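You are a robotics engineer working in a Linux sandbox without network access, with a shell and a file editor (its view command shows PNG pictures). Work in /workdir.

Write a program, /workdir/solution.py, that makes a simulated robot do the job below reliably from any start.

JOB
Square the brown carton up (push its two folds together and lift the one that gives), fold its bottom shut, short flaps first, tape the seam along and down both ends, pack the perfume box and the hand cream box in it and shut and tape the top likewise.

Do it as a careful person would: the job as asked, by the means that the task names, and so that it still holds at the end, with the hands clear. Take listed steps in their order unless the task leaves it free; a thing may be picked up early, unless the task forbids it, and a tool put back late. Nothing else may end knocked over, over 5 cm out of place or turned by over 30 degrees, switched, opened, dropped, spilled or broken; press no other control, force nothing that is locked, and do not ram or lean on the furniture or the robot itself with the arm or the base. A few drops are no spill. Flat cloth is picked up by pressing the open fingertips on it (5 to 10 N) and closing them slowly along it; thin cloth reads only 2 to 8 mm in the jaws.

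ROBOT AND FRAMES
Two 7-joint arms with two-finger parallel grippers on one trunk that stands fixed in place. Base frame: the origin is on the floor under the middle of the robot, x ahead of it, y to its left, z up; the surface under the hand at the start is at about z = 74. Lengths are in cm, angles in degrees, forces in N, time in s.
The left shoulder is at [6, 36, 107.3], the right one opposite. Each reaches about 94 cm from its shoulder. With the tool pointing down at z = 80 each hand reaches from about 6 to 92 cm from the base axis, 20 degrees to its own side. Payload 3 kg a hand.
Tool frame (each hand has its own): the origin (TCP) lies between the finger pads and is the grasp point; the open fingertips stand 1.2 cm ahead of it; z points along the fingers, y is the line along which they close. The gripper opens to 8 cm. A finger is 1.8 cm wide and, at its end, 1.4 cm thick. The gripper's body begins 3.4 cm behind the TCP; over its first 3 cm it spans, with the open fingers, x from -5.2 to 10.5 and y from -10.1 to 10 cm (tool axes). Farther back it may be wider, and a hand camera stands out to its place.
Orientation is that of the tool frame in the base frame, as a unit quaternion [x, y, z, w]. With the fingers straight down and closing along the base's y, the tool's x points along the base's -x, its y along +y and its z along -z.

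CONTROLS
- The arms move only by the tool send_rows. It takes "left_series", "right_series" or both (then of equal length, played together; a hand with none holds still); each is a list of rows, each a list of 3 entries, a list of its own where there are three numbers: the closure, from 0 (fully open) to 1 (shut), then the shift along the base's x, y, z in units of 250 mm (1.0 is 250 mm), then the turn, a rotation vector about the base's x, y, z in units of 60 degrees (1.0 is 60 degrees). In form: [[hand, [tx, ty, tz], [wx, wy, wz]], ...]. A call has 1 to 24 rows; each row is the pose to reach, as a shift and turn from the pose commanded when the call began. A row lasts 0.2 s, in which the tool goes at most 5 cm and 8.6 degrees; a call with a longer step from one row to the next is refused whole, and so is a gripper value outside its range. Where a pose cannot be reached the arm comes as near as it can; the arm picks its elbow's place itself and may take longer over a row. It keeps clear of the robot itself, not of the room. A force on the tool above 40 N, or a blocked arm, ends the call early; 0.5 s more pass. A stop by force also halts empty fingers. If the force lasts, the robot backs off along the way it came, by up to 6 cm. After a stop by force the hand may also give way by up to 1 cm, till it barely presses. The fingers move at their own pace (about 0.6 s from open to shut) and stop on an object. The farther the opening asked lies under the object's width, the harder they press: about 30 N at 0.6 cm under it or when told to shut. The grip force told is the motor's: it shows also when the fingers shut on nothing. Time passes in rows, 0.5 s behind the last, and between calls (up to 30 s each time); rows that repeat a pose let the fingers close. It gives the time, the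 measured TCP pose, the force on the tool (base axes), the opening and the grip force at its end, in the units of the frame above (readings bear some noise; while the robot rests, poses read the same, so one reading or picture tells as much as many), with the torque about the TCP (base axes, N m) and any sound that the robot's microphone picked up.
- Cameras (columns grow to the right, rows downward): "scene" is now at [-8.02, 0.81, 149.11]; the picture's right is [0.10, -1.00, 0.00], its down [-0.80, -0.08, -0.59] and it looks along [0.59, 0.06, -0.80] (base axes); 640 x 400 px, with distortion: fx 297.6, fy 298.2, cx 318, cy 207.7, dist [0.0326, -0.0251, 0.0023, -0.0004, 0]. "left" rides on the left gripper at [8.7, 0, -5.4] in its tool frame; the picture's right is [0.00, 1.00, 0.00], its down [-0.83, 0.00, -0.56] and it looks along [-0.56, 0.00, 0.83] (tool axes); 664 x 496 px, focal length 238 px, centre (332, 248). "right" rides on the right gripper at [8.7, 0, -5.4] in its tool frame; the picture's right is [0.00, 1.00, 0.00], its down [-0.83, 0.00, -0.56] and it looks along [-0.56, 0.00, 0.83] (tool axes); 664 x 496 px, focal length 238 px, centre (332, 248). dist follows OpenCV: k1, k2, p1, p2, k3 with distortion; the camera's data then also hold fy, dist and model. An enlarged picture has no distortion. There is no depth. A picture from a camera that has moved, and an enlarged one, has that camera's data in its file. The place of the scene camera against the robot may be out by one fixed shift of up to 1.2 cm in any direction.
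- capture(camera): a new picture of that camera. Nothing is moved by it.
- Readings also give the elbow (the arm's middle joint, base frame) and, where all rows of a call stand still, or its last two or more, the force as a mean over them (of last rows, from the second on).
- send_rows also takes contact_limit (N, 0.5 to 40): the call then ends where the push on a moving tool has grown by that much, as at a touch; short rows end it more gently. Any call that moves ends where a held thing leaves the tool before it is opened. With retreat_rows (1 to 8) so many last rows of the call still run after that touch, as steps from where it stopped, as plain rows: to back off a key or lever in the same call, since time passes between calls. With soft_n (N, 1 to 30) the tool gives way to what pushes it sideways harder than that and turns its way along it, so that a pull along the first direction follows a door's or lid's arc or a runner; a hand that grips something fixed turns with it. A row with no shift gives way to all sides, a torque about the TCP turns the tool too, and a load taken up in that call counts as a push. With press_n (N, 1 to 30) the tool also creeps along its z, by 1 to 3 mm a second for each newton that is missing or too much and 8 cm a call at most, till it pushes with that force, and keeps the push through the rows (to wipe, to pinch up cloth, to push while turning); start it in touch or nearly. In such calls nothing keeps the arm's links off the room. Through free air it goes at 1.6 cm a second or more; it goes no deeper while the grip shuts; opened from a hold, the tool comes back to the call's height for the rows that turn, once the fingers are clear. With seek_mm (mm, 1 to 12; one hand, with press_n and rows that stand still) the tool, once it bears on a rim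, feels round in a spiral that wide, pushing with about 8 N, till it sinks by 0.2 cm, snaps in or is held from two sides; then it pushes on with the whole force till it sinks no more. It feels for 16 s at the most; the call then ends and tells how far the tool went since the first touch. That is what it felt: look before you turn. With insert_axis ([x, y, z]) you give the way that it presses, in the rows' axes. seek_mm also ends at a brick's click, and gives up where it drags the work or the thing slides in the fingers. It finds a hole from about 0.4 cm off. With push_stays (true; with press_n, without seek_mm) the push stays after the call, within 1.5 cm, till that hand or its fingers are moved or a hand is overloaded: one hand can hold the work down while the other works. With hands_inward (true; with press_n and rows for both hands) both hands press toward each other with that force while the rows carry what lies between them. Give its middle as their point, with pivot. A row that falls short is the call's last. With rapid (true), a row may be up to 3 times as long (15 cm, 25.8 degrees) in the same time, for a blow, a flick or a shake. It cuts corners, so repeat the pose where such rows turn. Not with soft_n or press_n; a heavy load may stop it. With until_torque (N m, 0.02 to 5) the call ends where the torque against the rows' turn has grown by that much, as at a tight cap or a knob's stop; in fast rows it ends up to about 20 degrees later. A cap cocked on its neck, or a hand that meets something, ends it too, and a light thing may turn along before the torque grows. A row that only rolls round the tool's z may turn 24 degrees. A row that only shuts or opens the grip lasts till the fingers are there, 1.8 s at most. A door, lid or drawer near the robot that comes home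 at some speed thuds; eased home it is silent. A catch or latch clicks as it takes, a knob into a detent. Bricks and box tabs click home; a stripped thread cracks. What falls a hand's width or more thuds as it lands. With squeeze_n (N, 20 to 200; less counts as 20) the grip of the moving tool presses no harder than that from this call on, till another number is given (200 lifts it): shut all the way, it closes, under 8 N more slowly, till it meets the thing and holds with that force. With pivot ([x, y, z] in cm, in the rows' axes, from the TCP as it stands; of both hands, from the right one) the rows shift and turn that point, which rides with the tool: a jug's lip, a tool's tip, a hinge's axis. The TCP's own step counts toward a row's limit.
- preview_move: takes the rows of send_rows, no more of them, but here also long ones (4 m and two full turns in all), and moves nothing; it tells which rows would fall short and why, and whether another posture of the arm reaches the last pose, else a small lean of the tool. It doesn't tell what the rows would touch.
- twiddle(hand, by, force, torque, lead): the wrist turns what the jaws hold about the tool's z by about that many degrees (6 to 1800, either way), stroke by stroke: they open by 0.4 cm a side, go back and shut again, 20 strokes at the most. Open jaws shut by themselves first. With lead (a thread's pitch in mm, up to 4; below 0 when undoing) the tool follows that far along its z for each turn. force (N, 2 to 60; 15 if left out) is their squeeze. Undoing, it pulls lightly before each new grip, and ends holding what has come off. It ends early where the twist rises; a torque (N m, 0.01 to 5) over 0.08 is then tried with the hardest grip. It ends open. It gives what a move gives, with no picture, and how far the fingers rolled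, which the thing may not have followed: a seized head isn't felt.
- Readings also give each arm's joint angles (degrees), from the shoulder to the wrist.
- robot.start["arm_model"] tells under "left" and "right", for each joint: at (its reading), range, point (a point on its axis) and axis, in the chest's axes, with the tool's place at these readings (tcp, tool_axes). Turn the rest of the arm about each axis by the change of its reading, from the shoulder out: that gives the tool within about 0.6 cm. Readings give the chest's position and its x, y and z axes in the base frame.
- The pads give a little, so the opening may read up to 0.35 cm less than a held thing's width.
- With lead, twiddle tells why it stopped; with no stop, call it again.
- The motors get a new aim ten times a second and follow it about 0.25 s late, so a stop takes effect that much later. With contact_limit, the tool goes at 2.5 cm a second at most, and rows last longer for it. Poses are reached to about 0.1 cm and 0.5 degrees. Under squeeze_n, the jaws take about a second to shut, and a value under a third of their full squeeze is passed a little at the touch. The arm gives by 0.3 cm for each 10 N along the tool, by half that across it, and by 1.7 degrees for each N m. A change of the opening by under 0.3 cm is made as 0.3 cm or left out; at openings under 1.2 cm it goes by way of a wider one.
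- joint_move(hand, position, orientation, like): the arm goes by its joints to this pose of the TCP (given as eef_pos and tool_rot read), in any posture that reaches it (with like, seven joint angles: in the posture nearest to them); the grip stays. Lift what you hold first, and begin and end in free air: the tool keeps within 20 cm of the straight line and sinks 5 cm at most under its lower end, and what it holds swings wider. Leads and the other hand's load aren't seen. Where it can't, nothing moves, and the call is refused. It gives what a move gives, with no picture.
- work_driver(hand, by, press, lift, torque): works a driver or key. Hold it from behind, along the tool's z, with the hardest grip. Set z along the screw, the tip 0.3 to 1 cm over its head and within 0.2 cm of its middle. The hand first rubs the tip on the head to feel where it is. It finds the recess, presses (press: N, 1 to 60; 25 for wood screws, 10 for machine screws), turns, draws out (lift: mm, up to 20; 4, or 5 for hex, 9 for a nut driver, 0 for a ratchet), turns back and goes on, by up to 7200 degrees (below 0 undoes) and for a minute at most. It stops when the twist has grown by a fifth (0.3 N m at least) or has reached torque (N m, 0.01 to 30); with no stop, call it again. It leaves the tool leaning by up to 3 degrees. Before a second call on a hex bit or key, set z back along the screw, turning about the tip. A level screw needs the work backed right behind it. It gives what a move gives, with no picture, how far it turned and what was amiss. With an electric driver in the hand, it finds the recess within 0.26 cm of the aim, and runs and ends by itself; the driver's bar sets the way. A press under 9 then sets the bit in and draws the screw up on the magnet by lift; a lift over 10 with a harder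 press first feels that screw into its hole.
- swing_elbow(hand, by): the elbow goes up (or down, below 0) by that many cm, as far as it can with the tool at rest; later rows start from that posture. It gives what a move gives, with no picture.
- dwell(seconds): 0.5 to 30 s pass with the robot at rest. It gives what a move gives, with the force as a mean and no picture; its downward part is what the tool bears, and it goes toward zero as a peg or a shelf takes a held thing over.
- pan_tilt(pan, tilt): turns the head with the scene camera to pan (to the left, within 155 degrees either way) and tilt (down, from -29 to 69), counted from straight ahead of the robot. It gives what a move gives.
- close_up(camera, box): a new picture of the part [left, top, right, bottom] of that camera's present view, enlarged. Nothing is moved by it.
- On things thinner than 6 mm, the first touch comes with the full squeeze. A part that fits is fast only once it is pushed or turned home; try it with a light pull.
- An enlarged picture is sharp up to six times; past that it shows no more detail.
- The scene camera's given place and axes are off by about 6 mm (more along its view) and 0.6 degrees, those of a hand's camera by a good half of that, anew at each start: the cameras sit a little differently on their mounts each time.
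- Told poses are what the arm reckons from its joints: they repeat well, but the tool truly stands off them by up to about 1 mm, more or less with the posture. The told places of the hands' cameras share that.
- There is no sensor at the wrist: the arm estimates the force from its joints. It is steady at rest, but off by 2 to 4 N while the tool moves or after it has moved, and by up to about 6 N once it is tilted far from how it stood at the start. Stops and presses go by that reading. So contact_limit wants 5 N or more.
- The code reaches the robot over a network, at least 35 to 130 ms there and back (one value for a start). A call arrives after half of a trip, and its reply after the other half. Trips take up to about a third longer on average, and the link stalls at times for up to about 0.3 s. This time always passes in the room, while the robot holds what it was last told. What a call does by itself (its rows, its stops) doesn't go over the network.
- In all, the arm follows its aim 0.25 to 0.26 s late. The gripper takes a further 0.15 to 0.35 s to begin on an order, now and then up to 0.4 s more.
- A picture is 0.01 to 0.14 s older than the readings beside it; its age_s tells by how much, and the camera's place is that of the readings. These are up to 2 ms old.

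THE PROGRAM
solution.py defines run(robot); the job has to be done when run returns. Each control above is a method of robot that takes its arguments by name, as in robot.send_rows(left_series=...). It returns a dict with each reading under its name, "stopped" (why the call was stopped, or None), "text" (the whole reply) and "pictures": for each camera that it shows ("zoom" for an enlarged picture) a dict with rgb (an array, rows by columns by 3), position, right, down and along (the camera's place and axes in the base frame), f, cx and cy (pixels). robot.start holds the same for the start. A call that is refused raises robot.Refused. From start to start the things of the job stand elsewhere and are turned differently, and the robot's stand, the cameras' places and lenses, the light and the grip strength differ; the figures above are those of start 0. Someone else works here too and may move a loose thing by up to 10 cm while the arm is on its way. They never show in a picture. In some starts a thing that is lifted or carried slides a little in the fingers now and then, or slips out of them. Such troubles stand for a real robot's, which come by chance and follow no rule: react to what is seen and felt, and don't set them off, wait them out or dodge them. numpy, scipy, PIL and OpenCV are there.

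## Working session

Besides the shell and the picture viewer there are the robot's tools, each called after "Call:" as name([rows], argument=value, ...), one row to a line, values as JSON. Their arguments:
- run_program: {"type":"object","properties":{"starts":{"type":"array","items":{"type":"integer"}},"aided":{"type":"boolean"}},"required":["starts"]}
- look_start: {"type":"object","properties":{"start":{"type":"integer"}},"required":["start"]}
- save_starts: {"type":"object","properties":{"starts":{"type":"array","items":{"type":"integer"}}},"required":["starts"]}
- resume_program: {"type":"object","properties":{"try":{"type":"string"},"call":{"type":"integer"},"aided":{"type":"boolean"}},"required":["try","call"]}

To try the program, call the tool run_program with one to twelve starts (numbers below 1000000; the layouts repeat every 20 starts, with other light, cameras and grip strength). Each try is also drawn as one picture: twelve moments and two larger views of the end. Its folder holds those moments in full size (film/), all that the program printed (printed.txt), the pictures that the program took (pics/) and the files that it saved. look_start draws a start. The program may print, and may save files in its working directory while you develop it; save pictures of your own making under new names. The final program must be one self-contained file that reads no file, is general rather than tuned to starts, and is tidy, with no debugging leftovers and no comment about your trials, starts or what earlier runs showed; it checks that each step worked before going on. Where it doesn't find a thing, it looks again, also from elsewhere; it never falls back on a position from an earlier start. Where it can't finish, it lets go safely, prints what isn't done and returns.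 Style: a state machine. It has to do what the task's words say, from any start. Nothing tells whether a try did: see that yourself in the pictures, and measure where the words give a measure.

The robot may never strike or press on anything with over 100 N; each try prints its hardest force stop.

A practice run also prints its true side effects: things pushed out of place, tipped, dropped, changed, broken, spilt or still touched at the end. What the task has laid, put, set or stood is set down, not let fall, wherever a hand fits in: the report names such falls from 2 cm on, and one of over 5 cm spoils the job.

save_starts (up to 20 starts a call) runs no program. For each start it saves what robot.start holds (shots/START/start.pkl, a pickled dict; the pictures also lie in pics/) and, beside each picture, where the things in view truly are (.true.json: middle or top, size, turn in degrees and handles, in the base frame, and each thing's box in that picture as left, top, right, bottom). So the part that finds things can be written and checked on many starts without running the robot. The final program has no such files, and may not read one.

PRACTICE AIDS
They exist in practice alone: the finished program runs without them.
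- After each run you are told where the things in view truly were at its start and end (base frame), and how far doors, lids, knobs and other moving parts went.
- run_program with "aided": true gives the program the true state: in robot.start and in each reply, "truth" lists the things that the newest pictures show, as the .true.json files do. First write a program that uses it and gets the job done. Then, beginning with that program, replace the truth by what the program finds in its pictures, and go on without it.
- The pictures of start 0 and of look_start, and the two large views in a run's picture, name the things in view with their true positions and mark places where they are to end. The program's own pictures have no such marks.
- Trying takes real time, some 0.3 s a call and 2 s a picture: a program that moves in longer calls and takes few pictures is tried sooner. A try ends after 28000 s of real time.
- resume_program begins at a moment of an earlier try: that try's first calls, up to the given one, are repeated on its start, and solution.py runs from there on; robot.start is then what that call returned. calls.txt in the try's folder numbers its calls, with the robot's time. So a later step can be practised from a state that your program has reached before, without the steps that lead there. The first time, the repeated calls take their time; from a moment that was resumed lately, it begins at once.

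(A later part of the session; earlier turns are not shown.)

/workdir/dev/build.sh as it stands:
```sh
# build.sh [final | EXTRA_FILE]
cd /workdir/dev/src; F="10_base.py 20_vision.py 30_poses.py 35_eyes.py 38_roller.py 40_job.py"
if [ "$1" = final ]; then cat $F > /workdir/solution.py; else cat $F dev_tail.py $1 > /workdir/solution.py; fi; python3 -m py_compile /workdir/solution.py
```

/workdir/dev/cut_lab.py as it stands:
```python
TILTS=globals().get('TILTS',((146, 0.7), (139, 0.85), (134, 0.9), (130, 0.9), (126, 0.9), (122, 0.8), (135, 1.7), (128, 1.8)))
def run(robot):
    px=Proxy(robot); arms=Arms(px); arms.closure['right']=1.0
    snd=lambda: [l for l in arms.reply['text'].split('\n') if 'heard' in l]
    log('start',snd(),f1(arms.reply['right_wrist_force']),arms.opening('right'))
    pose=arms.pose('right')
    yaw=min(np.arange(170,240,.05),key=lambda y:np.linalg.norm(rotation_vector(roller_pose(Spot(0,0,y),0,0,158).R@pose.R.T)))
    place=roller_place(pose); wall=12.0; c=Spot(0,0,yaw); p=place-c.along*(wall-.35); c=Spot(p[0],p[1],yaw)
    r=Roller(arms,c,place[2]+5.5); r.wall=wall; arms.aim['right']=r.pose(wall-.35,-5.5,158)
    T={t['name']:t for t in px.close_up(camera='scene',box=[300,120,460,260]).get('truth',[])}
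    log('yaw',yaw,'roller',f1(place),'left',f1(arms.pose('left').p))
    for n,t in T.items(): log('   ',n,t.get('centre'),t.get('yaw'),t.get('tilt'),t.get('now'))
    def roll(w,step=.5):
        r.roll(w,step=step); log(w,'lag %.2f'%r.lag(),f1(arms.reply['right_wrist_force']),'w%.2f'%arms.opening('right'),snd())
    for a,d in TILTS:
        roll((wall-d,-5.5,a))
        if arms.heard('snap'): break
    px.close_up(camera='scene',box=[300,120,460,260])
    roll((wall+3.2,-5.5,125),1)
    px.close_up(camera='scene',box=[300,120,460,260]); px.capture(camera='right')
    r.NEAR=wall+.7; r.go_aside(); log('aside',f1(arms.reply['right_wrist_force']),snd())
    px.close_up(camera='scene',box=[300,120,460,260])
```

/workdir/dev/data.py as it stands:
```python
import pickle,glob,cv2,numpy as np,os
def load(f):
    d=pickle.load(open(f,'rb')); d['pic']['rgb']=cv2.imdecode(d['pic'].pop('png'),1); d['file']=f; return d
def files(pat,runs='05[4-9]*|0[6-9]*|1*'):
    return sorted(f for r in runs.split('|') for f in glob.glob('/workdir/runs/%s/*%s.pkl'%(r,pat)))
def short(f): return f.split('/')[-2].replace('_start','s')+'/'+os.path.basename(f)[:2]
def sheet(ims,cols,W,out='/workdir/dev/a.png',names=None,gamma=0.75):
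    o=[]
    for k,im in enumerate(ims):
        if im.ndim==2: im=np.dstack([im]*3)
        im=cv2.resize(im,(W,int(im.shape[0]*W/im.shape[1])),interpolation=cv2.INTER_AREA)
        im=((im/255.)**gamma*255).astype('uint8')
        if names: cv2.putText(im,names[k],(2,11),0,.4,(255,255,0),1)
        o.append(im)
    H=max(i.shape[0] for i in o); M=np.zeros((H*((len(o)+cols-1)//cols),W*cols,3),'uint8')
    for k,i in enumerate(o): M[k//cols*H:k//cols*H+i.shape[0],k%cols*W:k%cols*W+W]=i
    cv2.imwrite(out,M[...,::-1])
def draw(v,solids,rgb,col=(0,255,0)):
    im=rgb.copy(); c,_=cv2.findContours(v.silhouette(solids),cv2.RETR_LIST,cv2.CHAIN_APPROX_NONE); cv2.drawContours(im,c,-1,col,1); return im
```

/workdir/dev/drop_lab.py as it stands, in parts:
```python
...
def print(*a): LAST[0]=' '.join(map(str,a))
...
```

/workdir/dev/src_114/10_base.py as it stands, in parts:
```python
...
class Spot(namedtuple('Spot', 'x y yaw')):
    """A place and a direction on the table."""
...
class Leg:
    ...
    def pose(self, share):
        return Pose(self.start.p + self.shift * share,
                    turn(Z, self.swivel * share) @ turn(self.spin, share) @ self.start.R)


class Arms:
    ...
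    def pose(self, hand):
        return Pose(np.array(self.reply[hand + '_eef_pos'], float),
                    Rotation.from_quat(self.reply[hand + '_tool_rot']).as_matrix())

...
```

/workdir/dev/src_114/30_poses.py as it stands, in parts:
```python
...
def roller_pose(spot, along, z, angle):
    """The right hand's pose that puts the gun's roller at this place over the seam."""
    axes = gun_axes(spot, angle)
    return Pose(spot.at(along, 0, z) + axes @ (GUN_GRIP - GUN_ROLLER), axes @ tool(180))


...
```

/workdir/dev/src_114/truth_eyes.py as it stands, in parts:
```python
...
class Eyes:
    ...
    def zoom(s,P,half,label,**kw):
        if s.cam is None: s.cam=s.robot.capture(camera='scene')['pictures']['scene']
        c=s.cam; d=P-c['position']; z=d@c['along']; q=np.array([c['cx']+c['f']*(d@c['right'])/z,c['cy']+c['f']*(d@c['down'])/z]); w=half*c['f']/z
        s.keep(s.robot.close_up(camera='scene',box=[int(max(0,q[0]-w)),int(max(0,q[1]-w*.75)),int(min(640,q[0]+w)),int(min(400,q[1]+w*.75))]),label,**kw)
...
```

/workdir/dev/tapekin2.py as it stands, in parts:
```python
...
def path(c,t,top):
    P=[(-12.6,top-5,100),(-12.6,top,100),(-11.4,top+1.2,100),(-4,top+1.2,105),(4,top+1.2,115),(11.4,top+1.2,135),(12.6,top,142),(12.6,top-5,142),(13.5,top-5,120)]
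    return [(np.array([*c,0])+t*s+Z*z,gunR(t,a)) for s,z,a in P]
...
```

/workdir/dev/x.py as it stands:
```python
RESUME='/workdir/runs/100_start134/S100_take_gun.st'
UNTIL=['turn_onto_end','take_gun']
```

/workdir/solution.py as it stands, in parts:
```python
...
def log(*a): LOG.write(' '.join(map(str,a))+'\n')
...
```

View /workdir/dev/a.png

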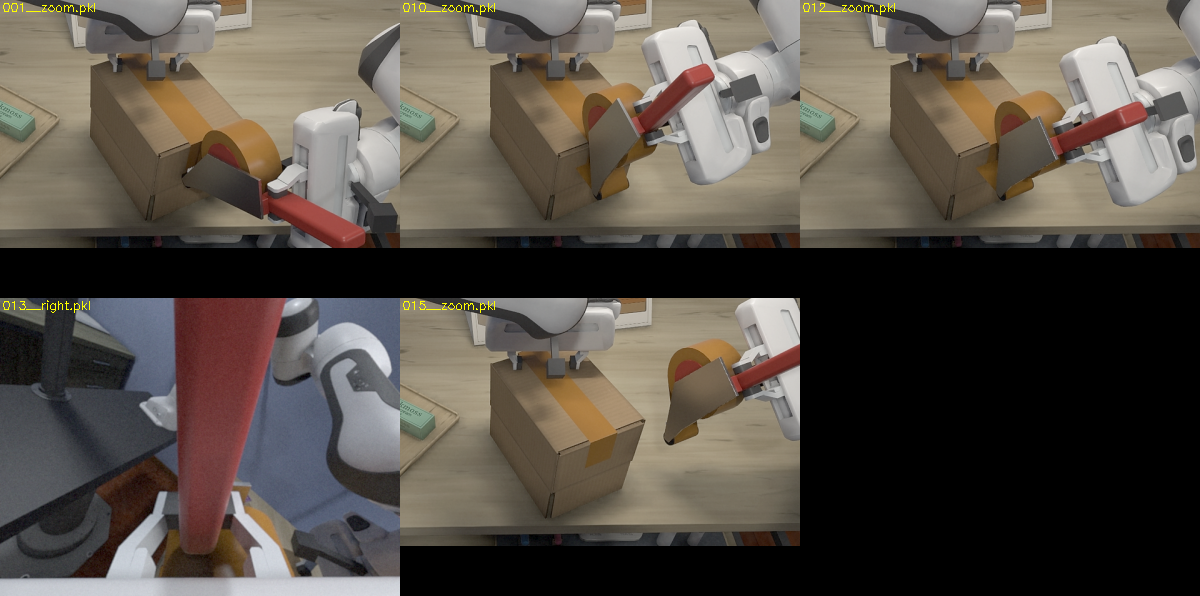

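```bash
cd /workdir; grep -n "^GUN_\|^HALF_\|^CARD\|^SHUT_END\|^MIDDLE_HEIGHT" solution.py; grep -n "def gun_axes" -A8 solution.py; python3 - <<'EOF'
import glob,re
rows=[]
for f in sorted(glob.glob('/workdir/runs/*/log.txt')):
    r=int(f.split('/')[-2][:3])
    if r<96: continue
    L=open(f).read().split('\n'); i=0
    while i<len(L):
        m=re.match(r'    roll \[(\S+) -5.5 158.0\] lag (\S+) dz \S+ F\S+ \S+ \S+ w(\S+) g(\d+) slide (\S+)',L[i])
        if m:
            j=i+1; seq=[]; snap=False
            while j<len(L) and not re.match(r'    roll \[15.1',L[j]) and j<i+30:
                if 'snap' in L[j]: snap=True
                n=re.match(r'    roll \[(\S+) -5.5 (\S+)\] lag (\S+) .* w(\S+)',L[j])
                if n: seq.append((float(n[2]),n[3],n[4]))
                j+=1
            if seq: rows.append((float(m[1]),m[3],m[4],m[5],seq[-1][0],len(seq),snap,f.split('/')[-2],[s[1] for s in seq]))
        i+=1
from collections import Counter
print(len(rows)); 
for k,v in sorted(Counter((r[0],r[1],r[5],r[6]) for r in rows).items()): print(k,v,end=' | ')
print()
for r in rows:
    if r[5]!=3: print(r)
EOF
```

```text
27:HALF_LENGTH, HALF_WIDTH = LENGTH / 2 + CARD, WIDTH / 2 + CARD
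29:SHUT_END = LONG_WALL / 2 + 0.2      # ... and to the outside of shut flaps
31:MIDDLE_HEIGHT = {'bottom up': OPEN_END, 'upright': SHUT_END}
44:GUN_ROLL, GUN_ROLL_RADIUS = np.array([3.6, 0.8, 0.0]), 5.45
45:GUN_ROLLER, GUN_ROLLER_RADIUS = np.array([14.15, -5.05, 0.0]), 1.2
46:GUN_GRIP = np.array([-3.8, -1.6, 0.0])
47:GUN_HANDLE, GUN_HANDLE_X = 2.25, (-15.3, -2.5)
48:GUN_PLATE = [(-4.0, 2.5), (5.0, 2.8), (14.8, -4.0), (14.0, -6.0), (-4.0, -2.8)]
49:GUN_TAPE = [[(8.2, 3.7), (13.2, -4.3)], [(15.0, -4.2), (13.0, -2.4)]]
50:GUN_NOSE, GUN_HEIGHT = 15.35, 5.8
701:def gun_axes(spot, angle):
702-    """The gun's axes over the seam; angle is that of its nose below the way along the seam."""
703-    c, s = math.cos(math.radians(angle)), math.sin(math.radians(angle))
704-    return np.column_stack([c * spot.along - s * Z, -s * spot.along - c * Z, spot.across])
705-
706-
707-def roller_pose(spot, along, z, angle):
708-    """The right hand's pose that puts the gun's roller at this place over the seam."""
709-    axes = gun_axes(spot, angle)
62
(11.2, '2.27', 3, True) 1 | (11.2, '2.33', 3, True) 1 | (11.5, '2.19', 3, True) 1 | (11.5, '2.21', 3, True) 2 | (11.5, '2.24', 3, True) 1 | (11.5, '2.25', 3, True) 1 | (11.5, '2.30', 3, True) 2 | (11.5, '2.33', 3, True) 2 | (11.5, '2.34', 3, True) 1 | (11.5, '2.35', 8, False) 1 | (11.7, '2.18', 3, True) 3 | (11.7, '2.19', 3, True) 2 | (11.7, '2.20', 3, True) 3 | (11.7, '2.21', 3, True) 4 | (11.7, '2.22', 3, True) 2 | (11.7, '2.23', 3, True) 1 | (11.7, '2.24', 3, True) 1 | (11.7, '2.25', 3, True) 1 | (11.7, '2.26', 3, True) 1 | (11.7, '2.27', 3, True) 1 | (11.7, '2.28', 3, True) 3 | (11.7, '2.29', 3, True) 1 | (11.7, '2.34', 3, True) 1 | (12.0, '2.19', 3, True) 4 | (12.0, '2.20', 3, True) 4 | (12.0, '2.21', 3, True) 1 | (12.0, '2.23', 3, True)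 2 | (12.0, '2.24', 3, True) 3 | (12.0, '2.25', 3, True) 1 | (12.0, '2.26', 3, True) 5 | (12.0, '2.27', 3, True) 2 | (12.2, '2.21', 3, True) 1 | (12.2, '2.23', 3, True) 1 | (12.2, '2.24', 3, True) 1 | 
(11.5, '2.35', '21', '0.29', 128.0, 8, False, '100_start134', ['0.14', '0.10', '0.40', '0.40', '0.59', '0.45', '0.34', '0.53'])
```

```bash
cd /workdir; { echo "FMIN=99; TILTS=((146,.7),(139,.85),(134,.9),(130,.9),(146,.9),(155,.9),(155,1.2),(150,1.3),(146,1.4),(142,1.5),(139,1.6),(136,1.6),(134,1.6),(130,1.6))"; cat dev/cut_lab.py; } > dev/x.py; bash dev/build.sh /workdir/dev/x.py
```

```text
(no output)
```

Call:
resume_program(try="116_start210", call=128)

```text
start 210: the program ran to its end; ended at 288 s after 10 calls; force stops 0; side effects: parcel back bottom is still touched; parcel front bottom is still touched; parcel gun is still touched; picture: runs/119_start210/film.png
truly, at the start (base frame, cm): brown carton middle [57.4, -11.1, 74.2], turned -77.0 degrees; perfume box middle [54.9, 22.0, 76.4], turned -129.0 degrees; brown carton inside top [53.3, -12.1, 81.8], turned -77.0 degrees; hand cream box middle [64.5, 14.9, 76.2], turned -124.0 degrees; wooden tray middle [59.7, 18.4, 74.6], turned -37.0 degrees; brown carton back bottom flap middle [52.5, -27.7, 75.1], turned to 0.0 degrees (shut 90.0, open 0.0); brown carton front bottom flap middle [49.0, -13.1, 74.2], turned to 0.0 degrees (shut 90.0, open 0.0); brown carton left bottom flap middle [48.6, -9.6, 74.8], turned to 0.0 degrees (shut 90.0, open 0.0); brown carton back wall middle [60.9, -25.7, 75.1], turned to 178.0 degrees (shut 90.0, open 0.0); brown carton left wall middle [56.6, -7.7, 74.8], turned to 2.0 degrees (shut 90.0, open 0.0); brown carton back top flap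 middle [69.3, -23.7, 75.1], turned to 0.0 degrees (shut 90.0, open 0.0); brown carton front top flap middle [65.8, -9.2, 74.2], turned to 0.0 degrees (shut 90.0, open 0.0); brown carton left top flap middle [64.6, -5.8, 74.8], turned to 0.0 degrees (shut 90.0, open 0.0); red tape gun middle [59.5, -46.2, 76.9], turned -12.0 degrees
truly, at the end (base frame, cm): brown carton middle [51.6, -6.7, 86.4], turned -155.0 degrees; perfume box middle [54.9, 22.0, 76.4], turned -129.0 degrees; brown carton inside top [54.9, -13.6, 90.6], turned -155.0 degrees; hand cream box middle [64.5, 14.9, 76.2], turned -124.0 degrees; red tape gun middle [48.0, -34.3, 100.0], turned 26.0 degrees; brown carton back bottom flap middle [56.6, -17.1, 91.2], turned to 90.5 degrees (shut 90.0, open 0.0); brown carton front bottom flap middle [53.3, -10.1, 91.2], turned to 90.5 degrees (shut 90.0, open 0.0); brown carton left wall middle [65.1, -8.9, 86.4], turned to 90.1 degrees (shut 90.0, open 0.0); brown carton back wall middle [58.2, -20.6, 86.4], turned to 89.9 degrees (shut 90.0, open 0.0); brown carton right bottom flap middle [48.2, -16.7, 90.5], turned to 94.3 degrees (shut 90.0, open 0.0); brown carton back top flap middle [58.1, -20.4, 77.8], turned to 2.3 degrees (shut 90.0, open 0.0); brown carton front top flap middle [51.6, -6.6, 77.8], turned to -1.1 degrees (shut 90.0, open 0.0); brown carton right wall middle [44.8, -18.4, 86.4], turned to 90.1 degrees (shut 90.0, open 0.0); brown carton right top flap middle [44.8, -18.3, 78.2], turned to -0.0 degrees (shut 90.0, open 0.0); wooden tray middle [59.7, 18.4, 74.6], turned -37.0 degrees; carton leaflet middle [100.7, -17.9, 87.3], turned -80.0 degrees
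truly, parts that move: brown carton back bottom flap turns from 90 (shut) to 0 (open) degrees: 0 at the start, 0 to 90.5 on the way, 90.5 at the end; brown carton front bottom flap turns from 90 (shut) to 0 (open) degrees: 0 at the start, 0 to 90.5 on the way, 90.5 at the end; brown carton left bottom flap turns from 90 (shut) to 0 (open) degrees: 0 at the start, 0 to 93.5 on the way, 93.5 at the end; brown carton back wall turns from 90 (shut) to 0 (open) degrees: 178 at the start, 89.9 to 178 on the way, 89.9 at the end; brown carton left wall turns from 90 (shut) to 0 (open) degrees: 2 at the start, 2 to 90.1 on the way, 90.1 at the end; brown carton back top flap turns from 90 (shut) to 0 (open) degrees: 0 at the start, 0 to 2.3 on the way, 2.3 at the end; brown carton front top flap turns from 90 (shut) to 0 (open) degrees: 0 at the start, -1.2 to 0 on the way, -1.1 at the end; brown carton left top flap turns from 90 (shut) to 0 (open) degrees: 0 at the start, 0 to 0 on the way, 0 at the end
```

```bash
cd /workdir; cat $(ls -d runs/1*_start210 | tail -1)/log.txt | cut -c1-200
```

```text
start ['heard: rip'] [-7.3 -3.4 1.5] 2.34
yaw 204.85000000000792 roller [44.2 -18.3 85.5] left [60.4 -11.1 92.6]
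(11.3, -5.5, 146) lag -0.10 [-3.5 -2.5 -1.4] w2.38 []
(11.15, -5.5, 139) lag -0.13 [-5.0 -2.8 -3.8] w2.40 []
   #4 send_rows ['heard: snap'] None
(11.1, -5.5, 134) lag 0.17 [-11.1 -6.8 1.6] w2.42 ['heard: snap']
(15.2, -5.5, 125) lag -0.24 [0.1 -0.9 -1.0] w2.36 []
aside [-1.1 -0.3 -1.9] []
```

```bash
cd /workdir; python3 - <<'EOF'
s=open('dev/cut_lab.py').read()
s=s.replace("roller_pose(Spot(0,0,y),0,0,158)","roller_pose(Spot(0,0,y),0,0,A0)").replace("p=place-c.along*(wall-.35)","p=place-c.along*(wall-D0+LAG0)").replace("r.pose(wall-.35,-5.5,158)","r.pose(wall-D0,-5.5,A0)")
s="A0,D0,LAG0=globals().get('START',(158,.35,.3))\n"+s
open('dev/cut_lab.py','w').write(s)
EOF
{ echo "FMIN=99; START=(130,.9,.4); TILTS=((150,.9),(146,1.2),(139,1.4),(134,1.5),(130,1.5),(150,1.2),(146,1.5),(139,1.8),(134,1.9),(130,1.9))"; cat dev/cut_lab.py; } > dev/x.py; bash dev/build.sh /workdir/dev/x.py
```

```text
(no output)
```

Call:
resume_program(try="116_start210", call=132)

```text
start 210: the program ran to its end; ended at 311 s after 17 calls; force stops 0; side effects: parcel back bottom is still touched; parcel front bottom is still touched; parcel gun is still touched; picture: runs/120_start210/film.png
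truly, at the start (base frame, cm): brown carton middle [57.4, -11.1, 74.2], turned -77.0 degrees; perfume box middle [54.9, 22.0, 76.4], turned -129.0 degrees; brown carton inside top [53.3, -12.1, 81.8], turned -77.0 degrees; hand cream box middle [64.5, 14.9, 76.2], turned -124.0 degrees; wooden tray middle [59.7, 18.4, 74.6], turned -37.0 degrees; brown carton back bottom flap middle [52.5, -27.7, 75.1], turned to 0.0 degrees (shut 90.0, open 0.0); brown carton front bottom flap middle [49.0, -13.1, 74.2], turned to 0.0 degrees (shut 90.0, open 0.0); brown carton left bottom flap middle [48.6, -9.6, 74.8], turned to 0.0 degrees (shut 90.0, open 0.0); brown carton back wall middle [60.9, -25.7, 75.1], turned to 178.0 degrees (shut 90.0, open 0.0); brown carton left wall middle [56.6, -7.7, 74.8], turned to 2.0 degrees (shut 90.0, open 0.0); brown carton back top flap middle [69.3, -23.7, 75.1], turned to 0.0 degrees (shut 90.0, open 0.0); brown carton front top flap middle [65.8, -9.2, 74.2], turned to 0.0 degrees (shut 90.0, open 0.0); brown carton left top flap middle [64.6, -5.8, 74.8], turned to 0.0 degrees (shut 90.0, open 0.0); red tape gun middle [59.5, -46.2, 76.9], turned -12.0 degrees
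truly, at the end (base frame, cm): brown carton middle [51.8, -6.5, 86.4], turned -155.0 degrees; perfume box middle [54.9, 22.0, 76.4], turned -129.0 degrees; brown carton inside top [55.1, -13.5, 90.6], turned -155.0 degrees; hand cream box middle [64.5, 14.9, 76.2], turned -124.0 degrees; red tape gun middle [48.3, -34.2, 99.8], turned 25.0 degrees; brown carton back bottom flap middle [56.8, -17.0, 91.2], turned to 90.5 degrees (shut 90.0, open 0.0); brown carton front bottom flap middle [53.4, -10.0, 91.2], turned to 90.5 degrees (shut 90.0, open 0.0); brown carton left wall middle [65.2, -8.8, 86.4], turned to 90.1 degrees (shut 90.0, open 0.0); brown carton back wall middle [58.4, -20.4, 86.4], turned to 89.9 degrees (shut 90.0, open 0.0); brown carton right bottom flap middle [48.4, -16.6, 90.5], turned to 94.3 degrees (shut 90.0, open 0.0); brown carton back top flap middle [58.3, -20.3, 77.8], turned to 1.8 degrees (shut 90.0, open 0.0); brown carton front top flap middle [51.8, -6.5, 77.8], turned to -0.7 degrees (shut 90.0, open 0.0); brown carton right wall middle [45.0, -18.2, 86.4], turned to 90.1 degrees (shut 90.0, open 0.0); brown carton right top flap middle [45.0, -18.2, 78.2], turned to -0.0 degrees (shut 90.0, open 0.0); wooden tray middle [59.7, 18.4, 74.6], turned -37.0 degrees; carton leaflet middle [100.7, -17.9, 87.3], turned -80.0 degrees
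truly, parts that move: brown carton back bottom flap turns from 90 (shut) to 0 (open) degrees: 0 at the start, 0 to 90.5 on the way, 90.5 at the end; brown carton front bottom flap turns from 90 (shut) to 0 (open) degrees: 0 at the start, 0 to 90.5 on the way, 90.5 at the end; brown carton left bottom flap turns from 90 (shut) to 0 (open) degrees: 0 at the start, 0 to 93.5 on the way, 93.5 at the end; brown carton back wall turns from 90 (shut) to 0 (open) degrees: 178 at the start, 89.9 to 178 on the way, 89.9 at the end; brown carton left wall turns from 90 (shut) to 0 (open) degrees: 2 at the start, 2 to 90.1 on the way, 90.1 at the end; brown carton back top flap turns from 90 (shut) to 0 (open) degrees: 0 at the start, 0 to 1.8 on the way, 1.8 at the end; brown carton front top flap turns from 90 (shut) to 0 (open) degrees: 0 at the start, -1.2 to 0 on the way, -0.7 at the end; brown carton left top flap turns from 90 (shut) to 0 (open) degrees: 0 at the start, 0 to 0 on the way, 0 at the end
```

```bash
cd /workdir; cat $(ls -d runs/1*_start210 | tail -1)/log.txt | cut -c1-200
```

```text
start [] [-11.4 -7.8 6.5] 2.48
yaw 205.200000000008 roller [44.5 -18.0 85.9] left [60.4 -11.1 92.6]
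(11.1, -5.5, 150) lag 0.10 [-1.9 -1.2 -4.0] w2.46 []
(10.8, -5.5, 146) lag 0.27 [-4.6 -3.5 -2.5] w2.46 []
(10.6, -5.5, 139) lag 0.57 [-14.6 -6.2 4.0] w2.50 []
(10.5, -5.5, 134) lag 0.67 [-16.0 -8.9 9.6] w2.62 []
(10.5, -5.5, 130) lag 0.65 [-17.6 -9.8 14.0] w2.70 []
(10.8, -5.5, 150) lag -0.05 [-0.2 -0.6 -1.3] w2.56 []
(10.5, -5.5, 146) lag -0.03 [-1.6 -1.7 -0.6] w2.56 []
(10.2, -5.5, 139) lag 0.61 [-13.7 -8.3 4.4] w2.56 []
(10.1, -5.5, 134) lag 0.76 [-16.6 -9.8 10.6] w2.68 []
(10.1, -5.5, 130) lag 0.71 [-16.0 -9.6 16.1] w2.76 []
(15.2, -5.5, 125) lag 0.00 [-0.9 -0.1 -3.5] w2.30 []
   #16 send_rows ['heard: snap'] None
aside [0.3 -2.7 -2.0] ['heard: snap']
```

```bash
cd /workdir; python3 - <<'EOF'
s=open('dev/cut_lab.py').read()
s=s.replace("    for a,d in TILTS:\n        roll((wall-d,-5.5,a))","    for a,d,*h in TILTS:\n        roll((wall-d,h[0] if h else -5.5,a))").replace("roll((wall+3.2,-5.5,125),1)","roll((wall+3.2,-5.5,125),1)")
open('dev/cut_lab.py','w').write(s)
EOF
{ echo "FMIN=99; START=(130,.9,.4); TILTS=((134,1.0,-4.7),(134,1.2,-4.0),(130,1.3,-3.5),(126,1.4,-3.0))"; cat dev/cut_lab.py; } > dev/x.py; bash dev/build.sh /workdir/dev/x.py
```

```text
(no output)
```

Call:
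resume_program(try="116_start210", call=132)

```text
start 210: the program ran to its end; ended at 292 s after 9 calls; force stops 0; side effects: parcel back bottom is still touched; parcel front bottom is still touched; parcel gun is still touched; picture: runs/121_start210/film.png
truly, at the start (base frame, cm): brown carton middle [57.4, -11.1, 74.2], turned -77.0 degrees; perfume box middle [54.9, 22.0, 76.4], turned -129.0 degrees; brown carton inside top [53.3, -12.1, 81.8], turned -77.0 degrees; hand cream box middle [64.5, 14.9, 76.2], turned -124.0 degrees; wooden tray middle [59.7, 18.4, 74.6], turned -37.0 degrees; brown carton back bottom flap middle [52.5, -27.7, 75.1], turned to 0.0 degrees (shut 90.0, open 0.0); brown carton front bottom flap middle [49.0, -13.1, 74.2], turned to 0.0 degrees (shut 90.0, open 0.0); brown carton left bottom flap middle [48.6, -9.6, 74.8], turned to 0.0 degrees (shut 90.0, open 0.0); brown carton back wall middle [60.9, -25.7, 75.1], turned to 178.0 degrees (shut 90.0, open 0.0); brown carton left wall middle [56.6, -7.7, 74.8], turned to 2.0 degrees (shut 90.0, open 0.0); brown carton back top flap middle [69.3, -23.7, 75.1], turned to 0.0 degrees (shut 90.0, open 0.0); brown carton front top flap middle [65.8, -9.2, 74.2], turned to 0.0 degrees (shut 90.0, open 0.0); brown carton left top flap middle [64.6, -5.8, 74.8], turned to 0.0 degrees (shut 90.0, open 0.0); red tape gun middle [59.5, -46.2, 76.9], turned -12.0 degrees
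truly, at the end (base frame, cm): brown carton middle [51.7, -6.7, 86.4], turned -155.0 degrees; perfume box middle [54.9, 22.0, 76.4], turned -129.0 degrees; brown carton inside top [54.9, -13.6, 90.6], turned -155.0 degrees; hand cream box middle [64.5, 14.9, 76.2], turned -124.0 degrees; red tape gun middle [48.1, -34.2, 100.1], turned 25.0 degrees; brown carton back bottom flap middle [56.6, -17.1, 91.2], turned to 90.5 degrees (shut 90.0, open 0.0); brown carton front bottom flap middle [53.3, -10.1, 91.2], turned to 90.5 degrees (shut 90.0, open 0.0); brown carton left wall middle [65.1, -8.9, 86.4], turned to 90.1 degrees (shut 90.0, open 0.0); brown carton back wall middle [58.2, -20.6, 86.4], turned to 89.9 degrees (shut 90.0, open 0.0); brown carton right bottom flap middle [48.2, -16.7, 90.5], turned to 94.3 degrees (shut 90.0, open 0.0); brown carton back top flap middle [58.1, -20.4, 77.8], turned to 2.3 degrees (shut 90.0, open 0.0); brown carton front top flap middle [51.6, -6.6, 77.8], turned to -1.1 degrees (shut 90.0, open 0.0); brown carton right wall middle [44.8, -18.4, 86.4], turned to 90.1 degrees (shut 90.0, open 0.0); brown carton right top flap middle [44.8, -18.3, 78.2], turned to -0.0 degrees (shut 90.0, open 0.0); wooden tray middle [59.7, 18.4, 74.6], turned -37.0 degrees; carton leaflet middle [100.7, -17.9, 87.3], turned -80.0 degrees
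truly, parts that move: brown carton back bottom flap turns from 90 (shut) to 0 (open) degrees: 0 at the start, 0 to 90.5 on the way, 90.5 at the end; brown carton front bottom flap turns from 90 (shut) to 0 (open) degrees: 0 at the start, 0 to 90.5 on the way, 90.5 at the end; brown carton left bottom flap turns from 90 (shut) to 0 (open) degrees: 0 at the start, 0 to 93.5 on the way, 93.5 at the end; brown carton back wall turns from 90 (shut) to 0 (open) degrees: 178 at the start, 89.9 to 178 on the way, 89.9 at the end; brown carton left wall turns from 90 (shut) to 0 (open) degrees: 2 at the start, 2 to 90.1 on the way, 90.1 at the end; brown carton back top flap turns from 90 (shut) to 0 (open) degrees: 0 at the start, 0 to 2.3 on the way, 2.3 at the end; brown carton front top flap turns from 90 (shut) to 0 (open) degrees: 0 at the start, -1.2 to 0 on the way, -1.1 at the end; brown carton left top flap turns from 90 (shut) to 0 (open) degrees: 0 at the start, 0 to 0 on the way, 0 at the end
```

```bash
cd /workdir; d=$(ls -d runs/1*_start210 | tail -1); cat $d/log.txt | cut -c1-200; python3 - $d <<'EOF'
import sys; sys.path.insert(0,'dev')
from data import *
fs=sorted(glob.glob(sys.argv[1]+'/*zoom.pkl'))
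sheet([load(f)['pic']['rgb'] for f in fs],4,320,names=[os.path.basename(f) for f in fs],gamma=.65)
EOF
```

```text
start [] [-11.4 -7.8 6.5] 2.48
yaw 205.200000000008 roller [44.5 -18.0 85.9] left [60.4 -11.1 92.6]
(11.0, -4.7, 134) lag -0.06 [-1.4 -0.2 -2.1] w2.46 []
   #3 send_rows ['heard: snap'] None
(10.8, -4.0, 134) lag 0.19 [-3.8 -1.7 -3.8] w2.46 ['heard: snap']
(15.2, -5.5, 125) lag -0.03 [0.2 -0.6 -1.3] w2.36 []
aside [-3.0 -1.1 -3.0] []
```

View /workdir/dev/a.png

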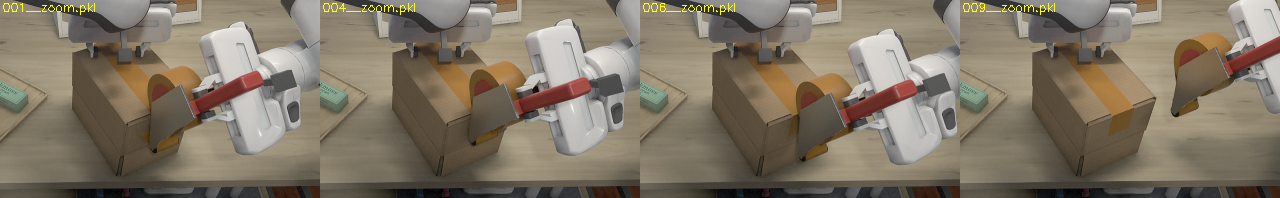

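```bash
cd /workdir; { echo "FMIN=99; START=(134,.9,.4); TILTS=((134,1.2,-4.0),(130,1.3,-3.7),(126,1.4,-3.4),(132,2.0,-3.1),(126,2.1,-3.1))"; cat dev/cut_lab.py; } > dev/x.py; bash dev/build.sh /workdir/dev/x.py
```

```text
(no output)
```

Call:
resume_program(try="116_start214", call=209)

```text
start 214: the program ran to its end; ended at 441 s after 8 calls; force stops 0; side effects: parcel back bottom is still touched; parcel front bottom is still touched; parcel gun is still touched; picture: runs/122_start214/film.png
truly, at the start (base frame, cm): brown carton middle [52.1, -13.4, 74.2], turned -84.0 degrees; perfume box middle [64.6, 18.6, 76.4], turned 124.0 degrees; brown carton inside top [48.0, -13.9, 81.8], turned -84.0 degrees; hand cream box middle [55.0, 11.4, 76.2], turned 129.0 degrees; brown carton back wall middle [53.8, -28.3, 75.1], turned to 178.0 degrees (shut 90.0, open 0.0); brown carton back bottom flap middle [45.3, -29.3, 75.1], turned to 0.0 degrees (shut 90.0, open 0.0); brown carton back top flap middle [62.4, -27.4, 75.1], turned to 0.0 degrees (shut 90.0, open 0.0); red tape gun middle [52.8, -47.2, 76.9], turned 16.0 degrees; brown carton front bottom flap middle [43.6, -14.4, 74.2], turned to 0.0 degrees (shut 90.0, open 0.0); brown carton left wall middle [51.7, -10.0, 74.8], turned to 2.0 degrees (shut 90.0, open 0.0); brown carton front top flap middle [60.7, -12.5, 74.2], turned to 0.0 degrees (shut 90.0, open 0.0); wooden tray middle [59.8, 15.0, 74.6], turned -143.0 degrees; brown carton left bottom flap middle [43.6, -10.9, 74.8], turned to 0.0 degrees (shut 90.0, open 0.0); brown carton left top flap middle [59.9, -9.0, 74.8], turned to 0.0 degrees (shut 90.0, open 0.0); carton leaflet middle [90.8, -23.7, 87.3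], turned -85.0 degrees
truly, at the end (base frame, cm): brown carton middle [52.0, -8.5, 86.4], turned -155.0 degrees; perfume box middle [64.6, 18.6, 76.4], turned 124.0 degrees; brown carton inside top [55.2, -15.5, 90.6], turned -155.0 degrees; hand cream box middle [55.0, 11.4, 76.2], turned 129.0 degrees; brown carton left bottom flap middle [61.6, -12.3, 90.6], turned to 92.9 degrees (shut 90.0, open 0.0); brown carton front bottom flap middle [53.6, -12.0, 91.2], turned to 90.4 degrees (shut 90.0, open 0.0); red tape gun middle [47.7, -36.2, 99.8], turned 23.0 degrees; brown carton back bottom flap middle [56.3, -19.3, 91.2], turned to 90.4 degrees (shut 90.0, open 0.0); brown carton left wall middle [65.1, -10.9, 86.4], turned to 87.4 degrees (shut 90.0, open 0.0); brown carton back wall middle [57.9, -22.7, 86.4], turned to 92.6 degrees (shut 90.0, open 0.0); brown carton right bottom flap middle [48.3, -18.9, 90.6], turned to 94.0 degrees (shut 90.0, open 0.0); brown carton left top flap middle [65.1, -10.9, 78.2], turned to 0.0 degrees (shut 90.0, open 0.0); brown carton front top flap middle [52.0, -8.5, 77.8], turned to -0.6 degrees (shut 90.0, open 0.0); brown carton back top flap middle [57.9, -22.6, 77.8], turned to 1.6 degrees (shut 90.0, open 0.0); brown carton right wall middle [44.8, -20.4, 86.4], turned to 87.4 degrees (shut 90.0, open 0.0); brown carton right top flap middle [44.8, -20.4, 78.2], turned to 0.0 degrees (shut 90.0, open 0.0)
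truly, parts that move: brown carton back wall turns from 90 (shut) to 0 (open) degrees: 178 at the start, 47 to 178 on the way, 92.6 at the end; brown carton back bottom flap turns from 90 (shut) to 0 (open) degrees: 0 at the start, 0 to 90.6 on the way, 90.4 at the end; brown carton back top flap turns from 90 (shut) to 0 (open) degrees: 0 at the start, -0.1 to 1.7 on the way, 1.6 at the end; brown carton front bottom flap turns from 90 (shut) to 0 (open) degrees: 0 at the start, 0 to 90.6 on the way, 90.4 at the end; brown carton left wall turns from 90 (shut) to 0 (open) degrees: 2 at the start, 2 to 133 on the way, 87.4 at the end; brown carton front top flap turns from 90 (shut) to 0 (open) degrees: 0 at the start, -0.6 to 1.1 on the way, -0.6 at the end; brown carton left bottom flap turns from 90 (shut) to 0 (open) degrees: 0 at the start, 0 to 155.3 on the way, 92.9 at the end; brown carton left top flap turns from 90 (shut) to 0 (open) degrees: 0 at the start, 0 to 0 on the way, 0 at the end
```

Call:
resume_program(try="116_start218", call=300)

```text
start 218: the program ran to its end; ended at 678 s after 8 calls; force stops 0; side effects: parcel back top is still touched; parcel front top is still touched; parcel gun is still touched; picture: runs/123_start218/film.png
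truly, at the start (base frame, cm): perfume box middle [52.4, 25.9, 76.4], turned -126.0 degrees; brown carton inside top [40.0, -15.6, 81.8], turned -107.0 degrees; hand cream box middle [62.4, 19.3, 76.2], turned -121.0 degrees; brown carton back wall middle [39.6, -31.1, 75.1], turned to 178.0 degrees (shut 90.0, open 0.0); brown carton back top flap middle [47.9, -33.7, 75.1], turned to 0.0 degrees (shut 90.0, open 0.0); brown carton front top flap middle [52.3, -19.4, 74.2], turned to 0.0 degrees (shut 90.0, open 0.0); brown carton back bottom flap middle [31.4, -28.6, 75.1], turned to 0.0 degrees (shut 90.0, open 0.0); brown carton left wall middle [45.1, -13.4, 74.8], turned to 2.0 degrees (shut 90.0, open 0.0); brown carton left top flap middle [53.0, -15.9, 74.8], turned to 0.0 degrees (shut 90.0, open 0.0); brown carton front bottom flap middle [35.8, -14.2, 74.2], turned to 0.0 degrees (shut 90.0, open 0.0); brown carton left bottom flap middle [37.2, -11.0, 74.8], turned to 0.0 degrees (shut 90.0, open 0.0); wooden tray middle [57.4, 22.6, 74.6], turned -34.0 degrees; red tape gun middle [45.5, -54.6, 76.9], turned -17.0 degrees; carton leaflet middle [85.5, -28.8, 87.3], turned -88.0 degrees
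truly, at the end (base frame, cm): brown carton middle [51.7, -6.4, 79.0], turned 26.0 degrees; perfume box middle [55.3, -12.9, 76.3], turned 116.0 degrees; brown carton inside top [55.1, -13.3, 74.8], turned 26.0 degrees; hand cream box middle [55.2, -12.9, 79.9], turned 116.0 degrees; brown carton right top flap middle [61.8, -10.0, 83.1], turned to 94.5 degrees (shut 90.0, open 0.0); red tape gun middle [48.2, -33.6, 92.5], turned 29.0 degrees; brown carton back top flap middle [57.0, -16.7, 83.8], turned to 90.5 degrees (shut 90.0, open 0.0); brown carton front top flap middle [53.4, -9.8, 83.8], turned to 90.4 degrees (shut 90.0, open 0.0); brown carton back wall middle [58.7, -20.1, 79.0], turned to 90.9 degrees (shut 90.0, open 0.0); brown carton left top flap middle [48.5, -16.4, 83.2], turned to 92.8 degrees (shut 90.0, open 0.0); brown carton left wall middle [45.1, -18.1, 79.0], turned to 89.1 degrees (shut 90.0, open 0.0); carton leaflet middle [85.5, -28.8, 87.3], turned -88.0 degrees; wooden tray middle [57.4, 22.6, 74.6], turned -34.0 degrees
truly, parts that move: brown carton back wall turns from 90 (shut) to 0 (open) degrees: 178 at the start, 48.4 to 178 on the way, 90.9 at the end; brown carton back top flap turns from 90 (shut) to 0 (open) degrees: 0 at the start, -94.4 to 90.6 on the way, 90.5 at the end; brown carton front top flap turns from 90 (shut) to 0 (open) degrees: 0 at the start, -93.3 to 90.5 on the way, 90.4 at the end; brown carton back bottom flap turns from 90 (shut) to 0 (open) degrees: 0 at the start, 0 to 90.5 on the way, 90.1 at the end; brown carton left wall turns from 90 (shut) to 0 (open) degrees: 2 at the start, 2 to 131.6 on the way, 89.1 at the end; brown carton left top flap turns from 90 (shut) to 0 (open) degrees: 0 at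 the start, 0 to 153.1 on the way, 92.8 at the end; brown carton front bottom flap turns from 90 (shut) to 0 (open) degrees: 0 at the start, 0 to 90.5 on the way, 90 at the end; brown carton left bottom flap turns from 90 (shut) to 0 (open) degrees: 0 at the start, 0 to 155.3 on the way, 90.2 at the end
```

```bash
cd /workdir; a=$(ls -d runs/1*_start214 | tail -1); b=$(ls -d runs/1*_start218 | tail -1); cat $a/log.txt $b/log.txt | cut -c1-200; python3 - $a $b <<'EOF'
import sys; sys.path.insert(0,'dev')
from data import *
fs=sorted(glob.glob(sys.argv[1]+'/*zoom.pkl'))+sorted(glob.glob(sys.argv[2]+'/*zoom.pkl'))
sheet([load(f)['pic']['rgb'] for f in fs],4,300,names=[os.path.basename(f) for f in fs],gamma=.65)
EOF
```

```text
start [] [-6.5 -6.0 2.6] 2.43
yaw 204.8000000000079 roller [44.1 -20.2 86.1] left [60.4 -12.8 92.6]
   #2 send_rows ['heard: snap'] None
(10.8, -4.0, 134) lag 0.23 [-0.4 -2.3 -4.0] w2.45 ['heard: snap']
(15.2, -5.5, 125) lag -0.01 [4.4 1.0 -1.3] w2.43 []
aside [3.1 -3.8 -2.2] []
start [] [-10.1 -0.9 3.8] 2.44
yaw 205.200000000008 roller [44.6 -17.9 78.7] left [60.6 -10.6 85.1]
   #2 send_rows ['heard: snap'] None
(10.8, -4.0, 134) lag 0.17 [-3.1 2.2 -0.1] w2.46 ['heard: snap']
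(15.2, -5.5, 125) lag -0.02 [1.4 3.7 0.0] w2.41 []
aside [-0.4 2.7 -1.3] []
```

View /workdir/dev/a.png

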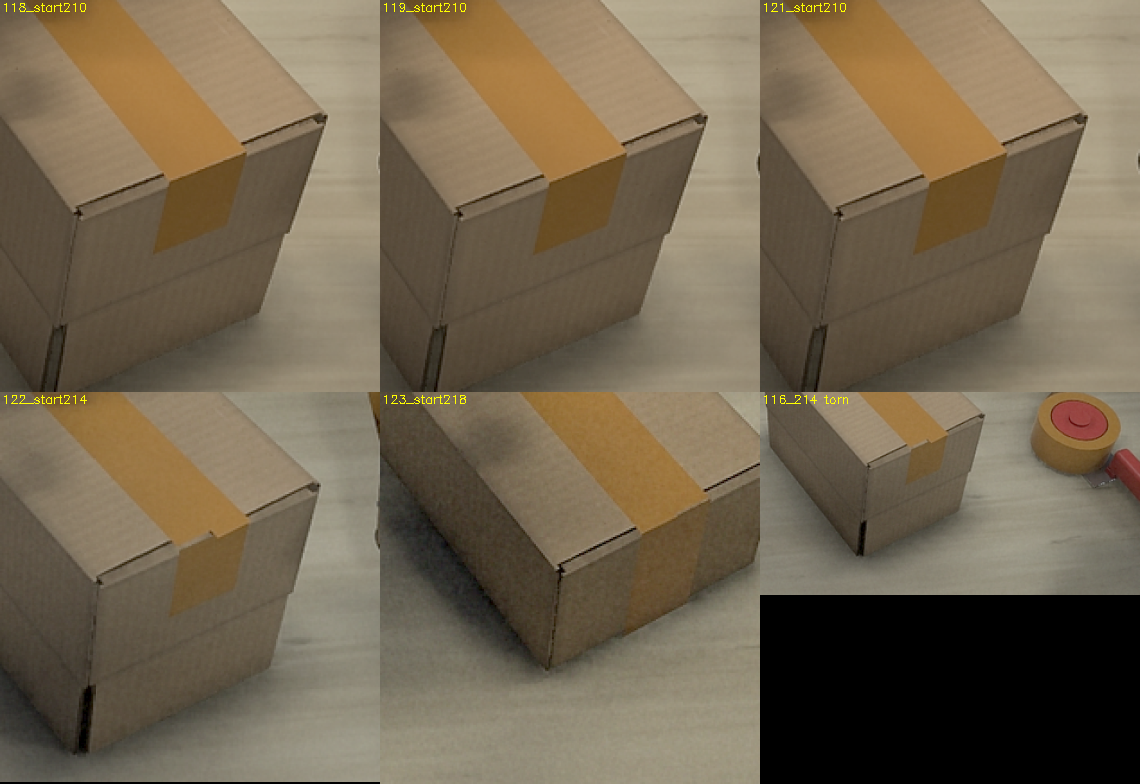

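```bash
cd /workdir; cp dev/final_114.py solution.py; python3 - <<'EOF'
import sys; sys.path.insert(0,'dev')
from data import *
ims=[];names=[]
for r in ('118_start210','119_start210','121_start210','122_start214','123_start218'):
    f=sorted(glob.glob('runs/%s/*zoom.pkl'%r))[-1]; im=load(f)['pic']['rgb']; h,w=im.shape[:2]
    x0,y0={'210':(.33,.33),'214':(.22,.33),'218':(.17,.35)}[r[-3:]]
    ims.append(im[int(h*y0):int(h*(y0+.55)),int(w*x0):int(w*(x0+.33))]); names.append(r)
im=cv2.imread('runs/116_start214/pics/'+[os.path.basename(f) for f in sorted(glob.glob('runs/116_start214/pics/26*zoom.png'))][-1])[...,::-1]; h,w=im.shape[:2]
ims.append(im[int(h*.42):int(h*.85),int(w*.35):int(w*.85)]); names.append('116_214 torn')
sheet(ims,3,380,names=names,gamma=.65)
EOF
```

```text
(no output)
```

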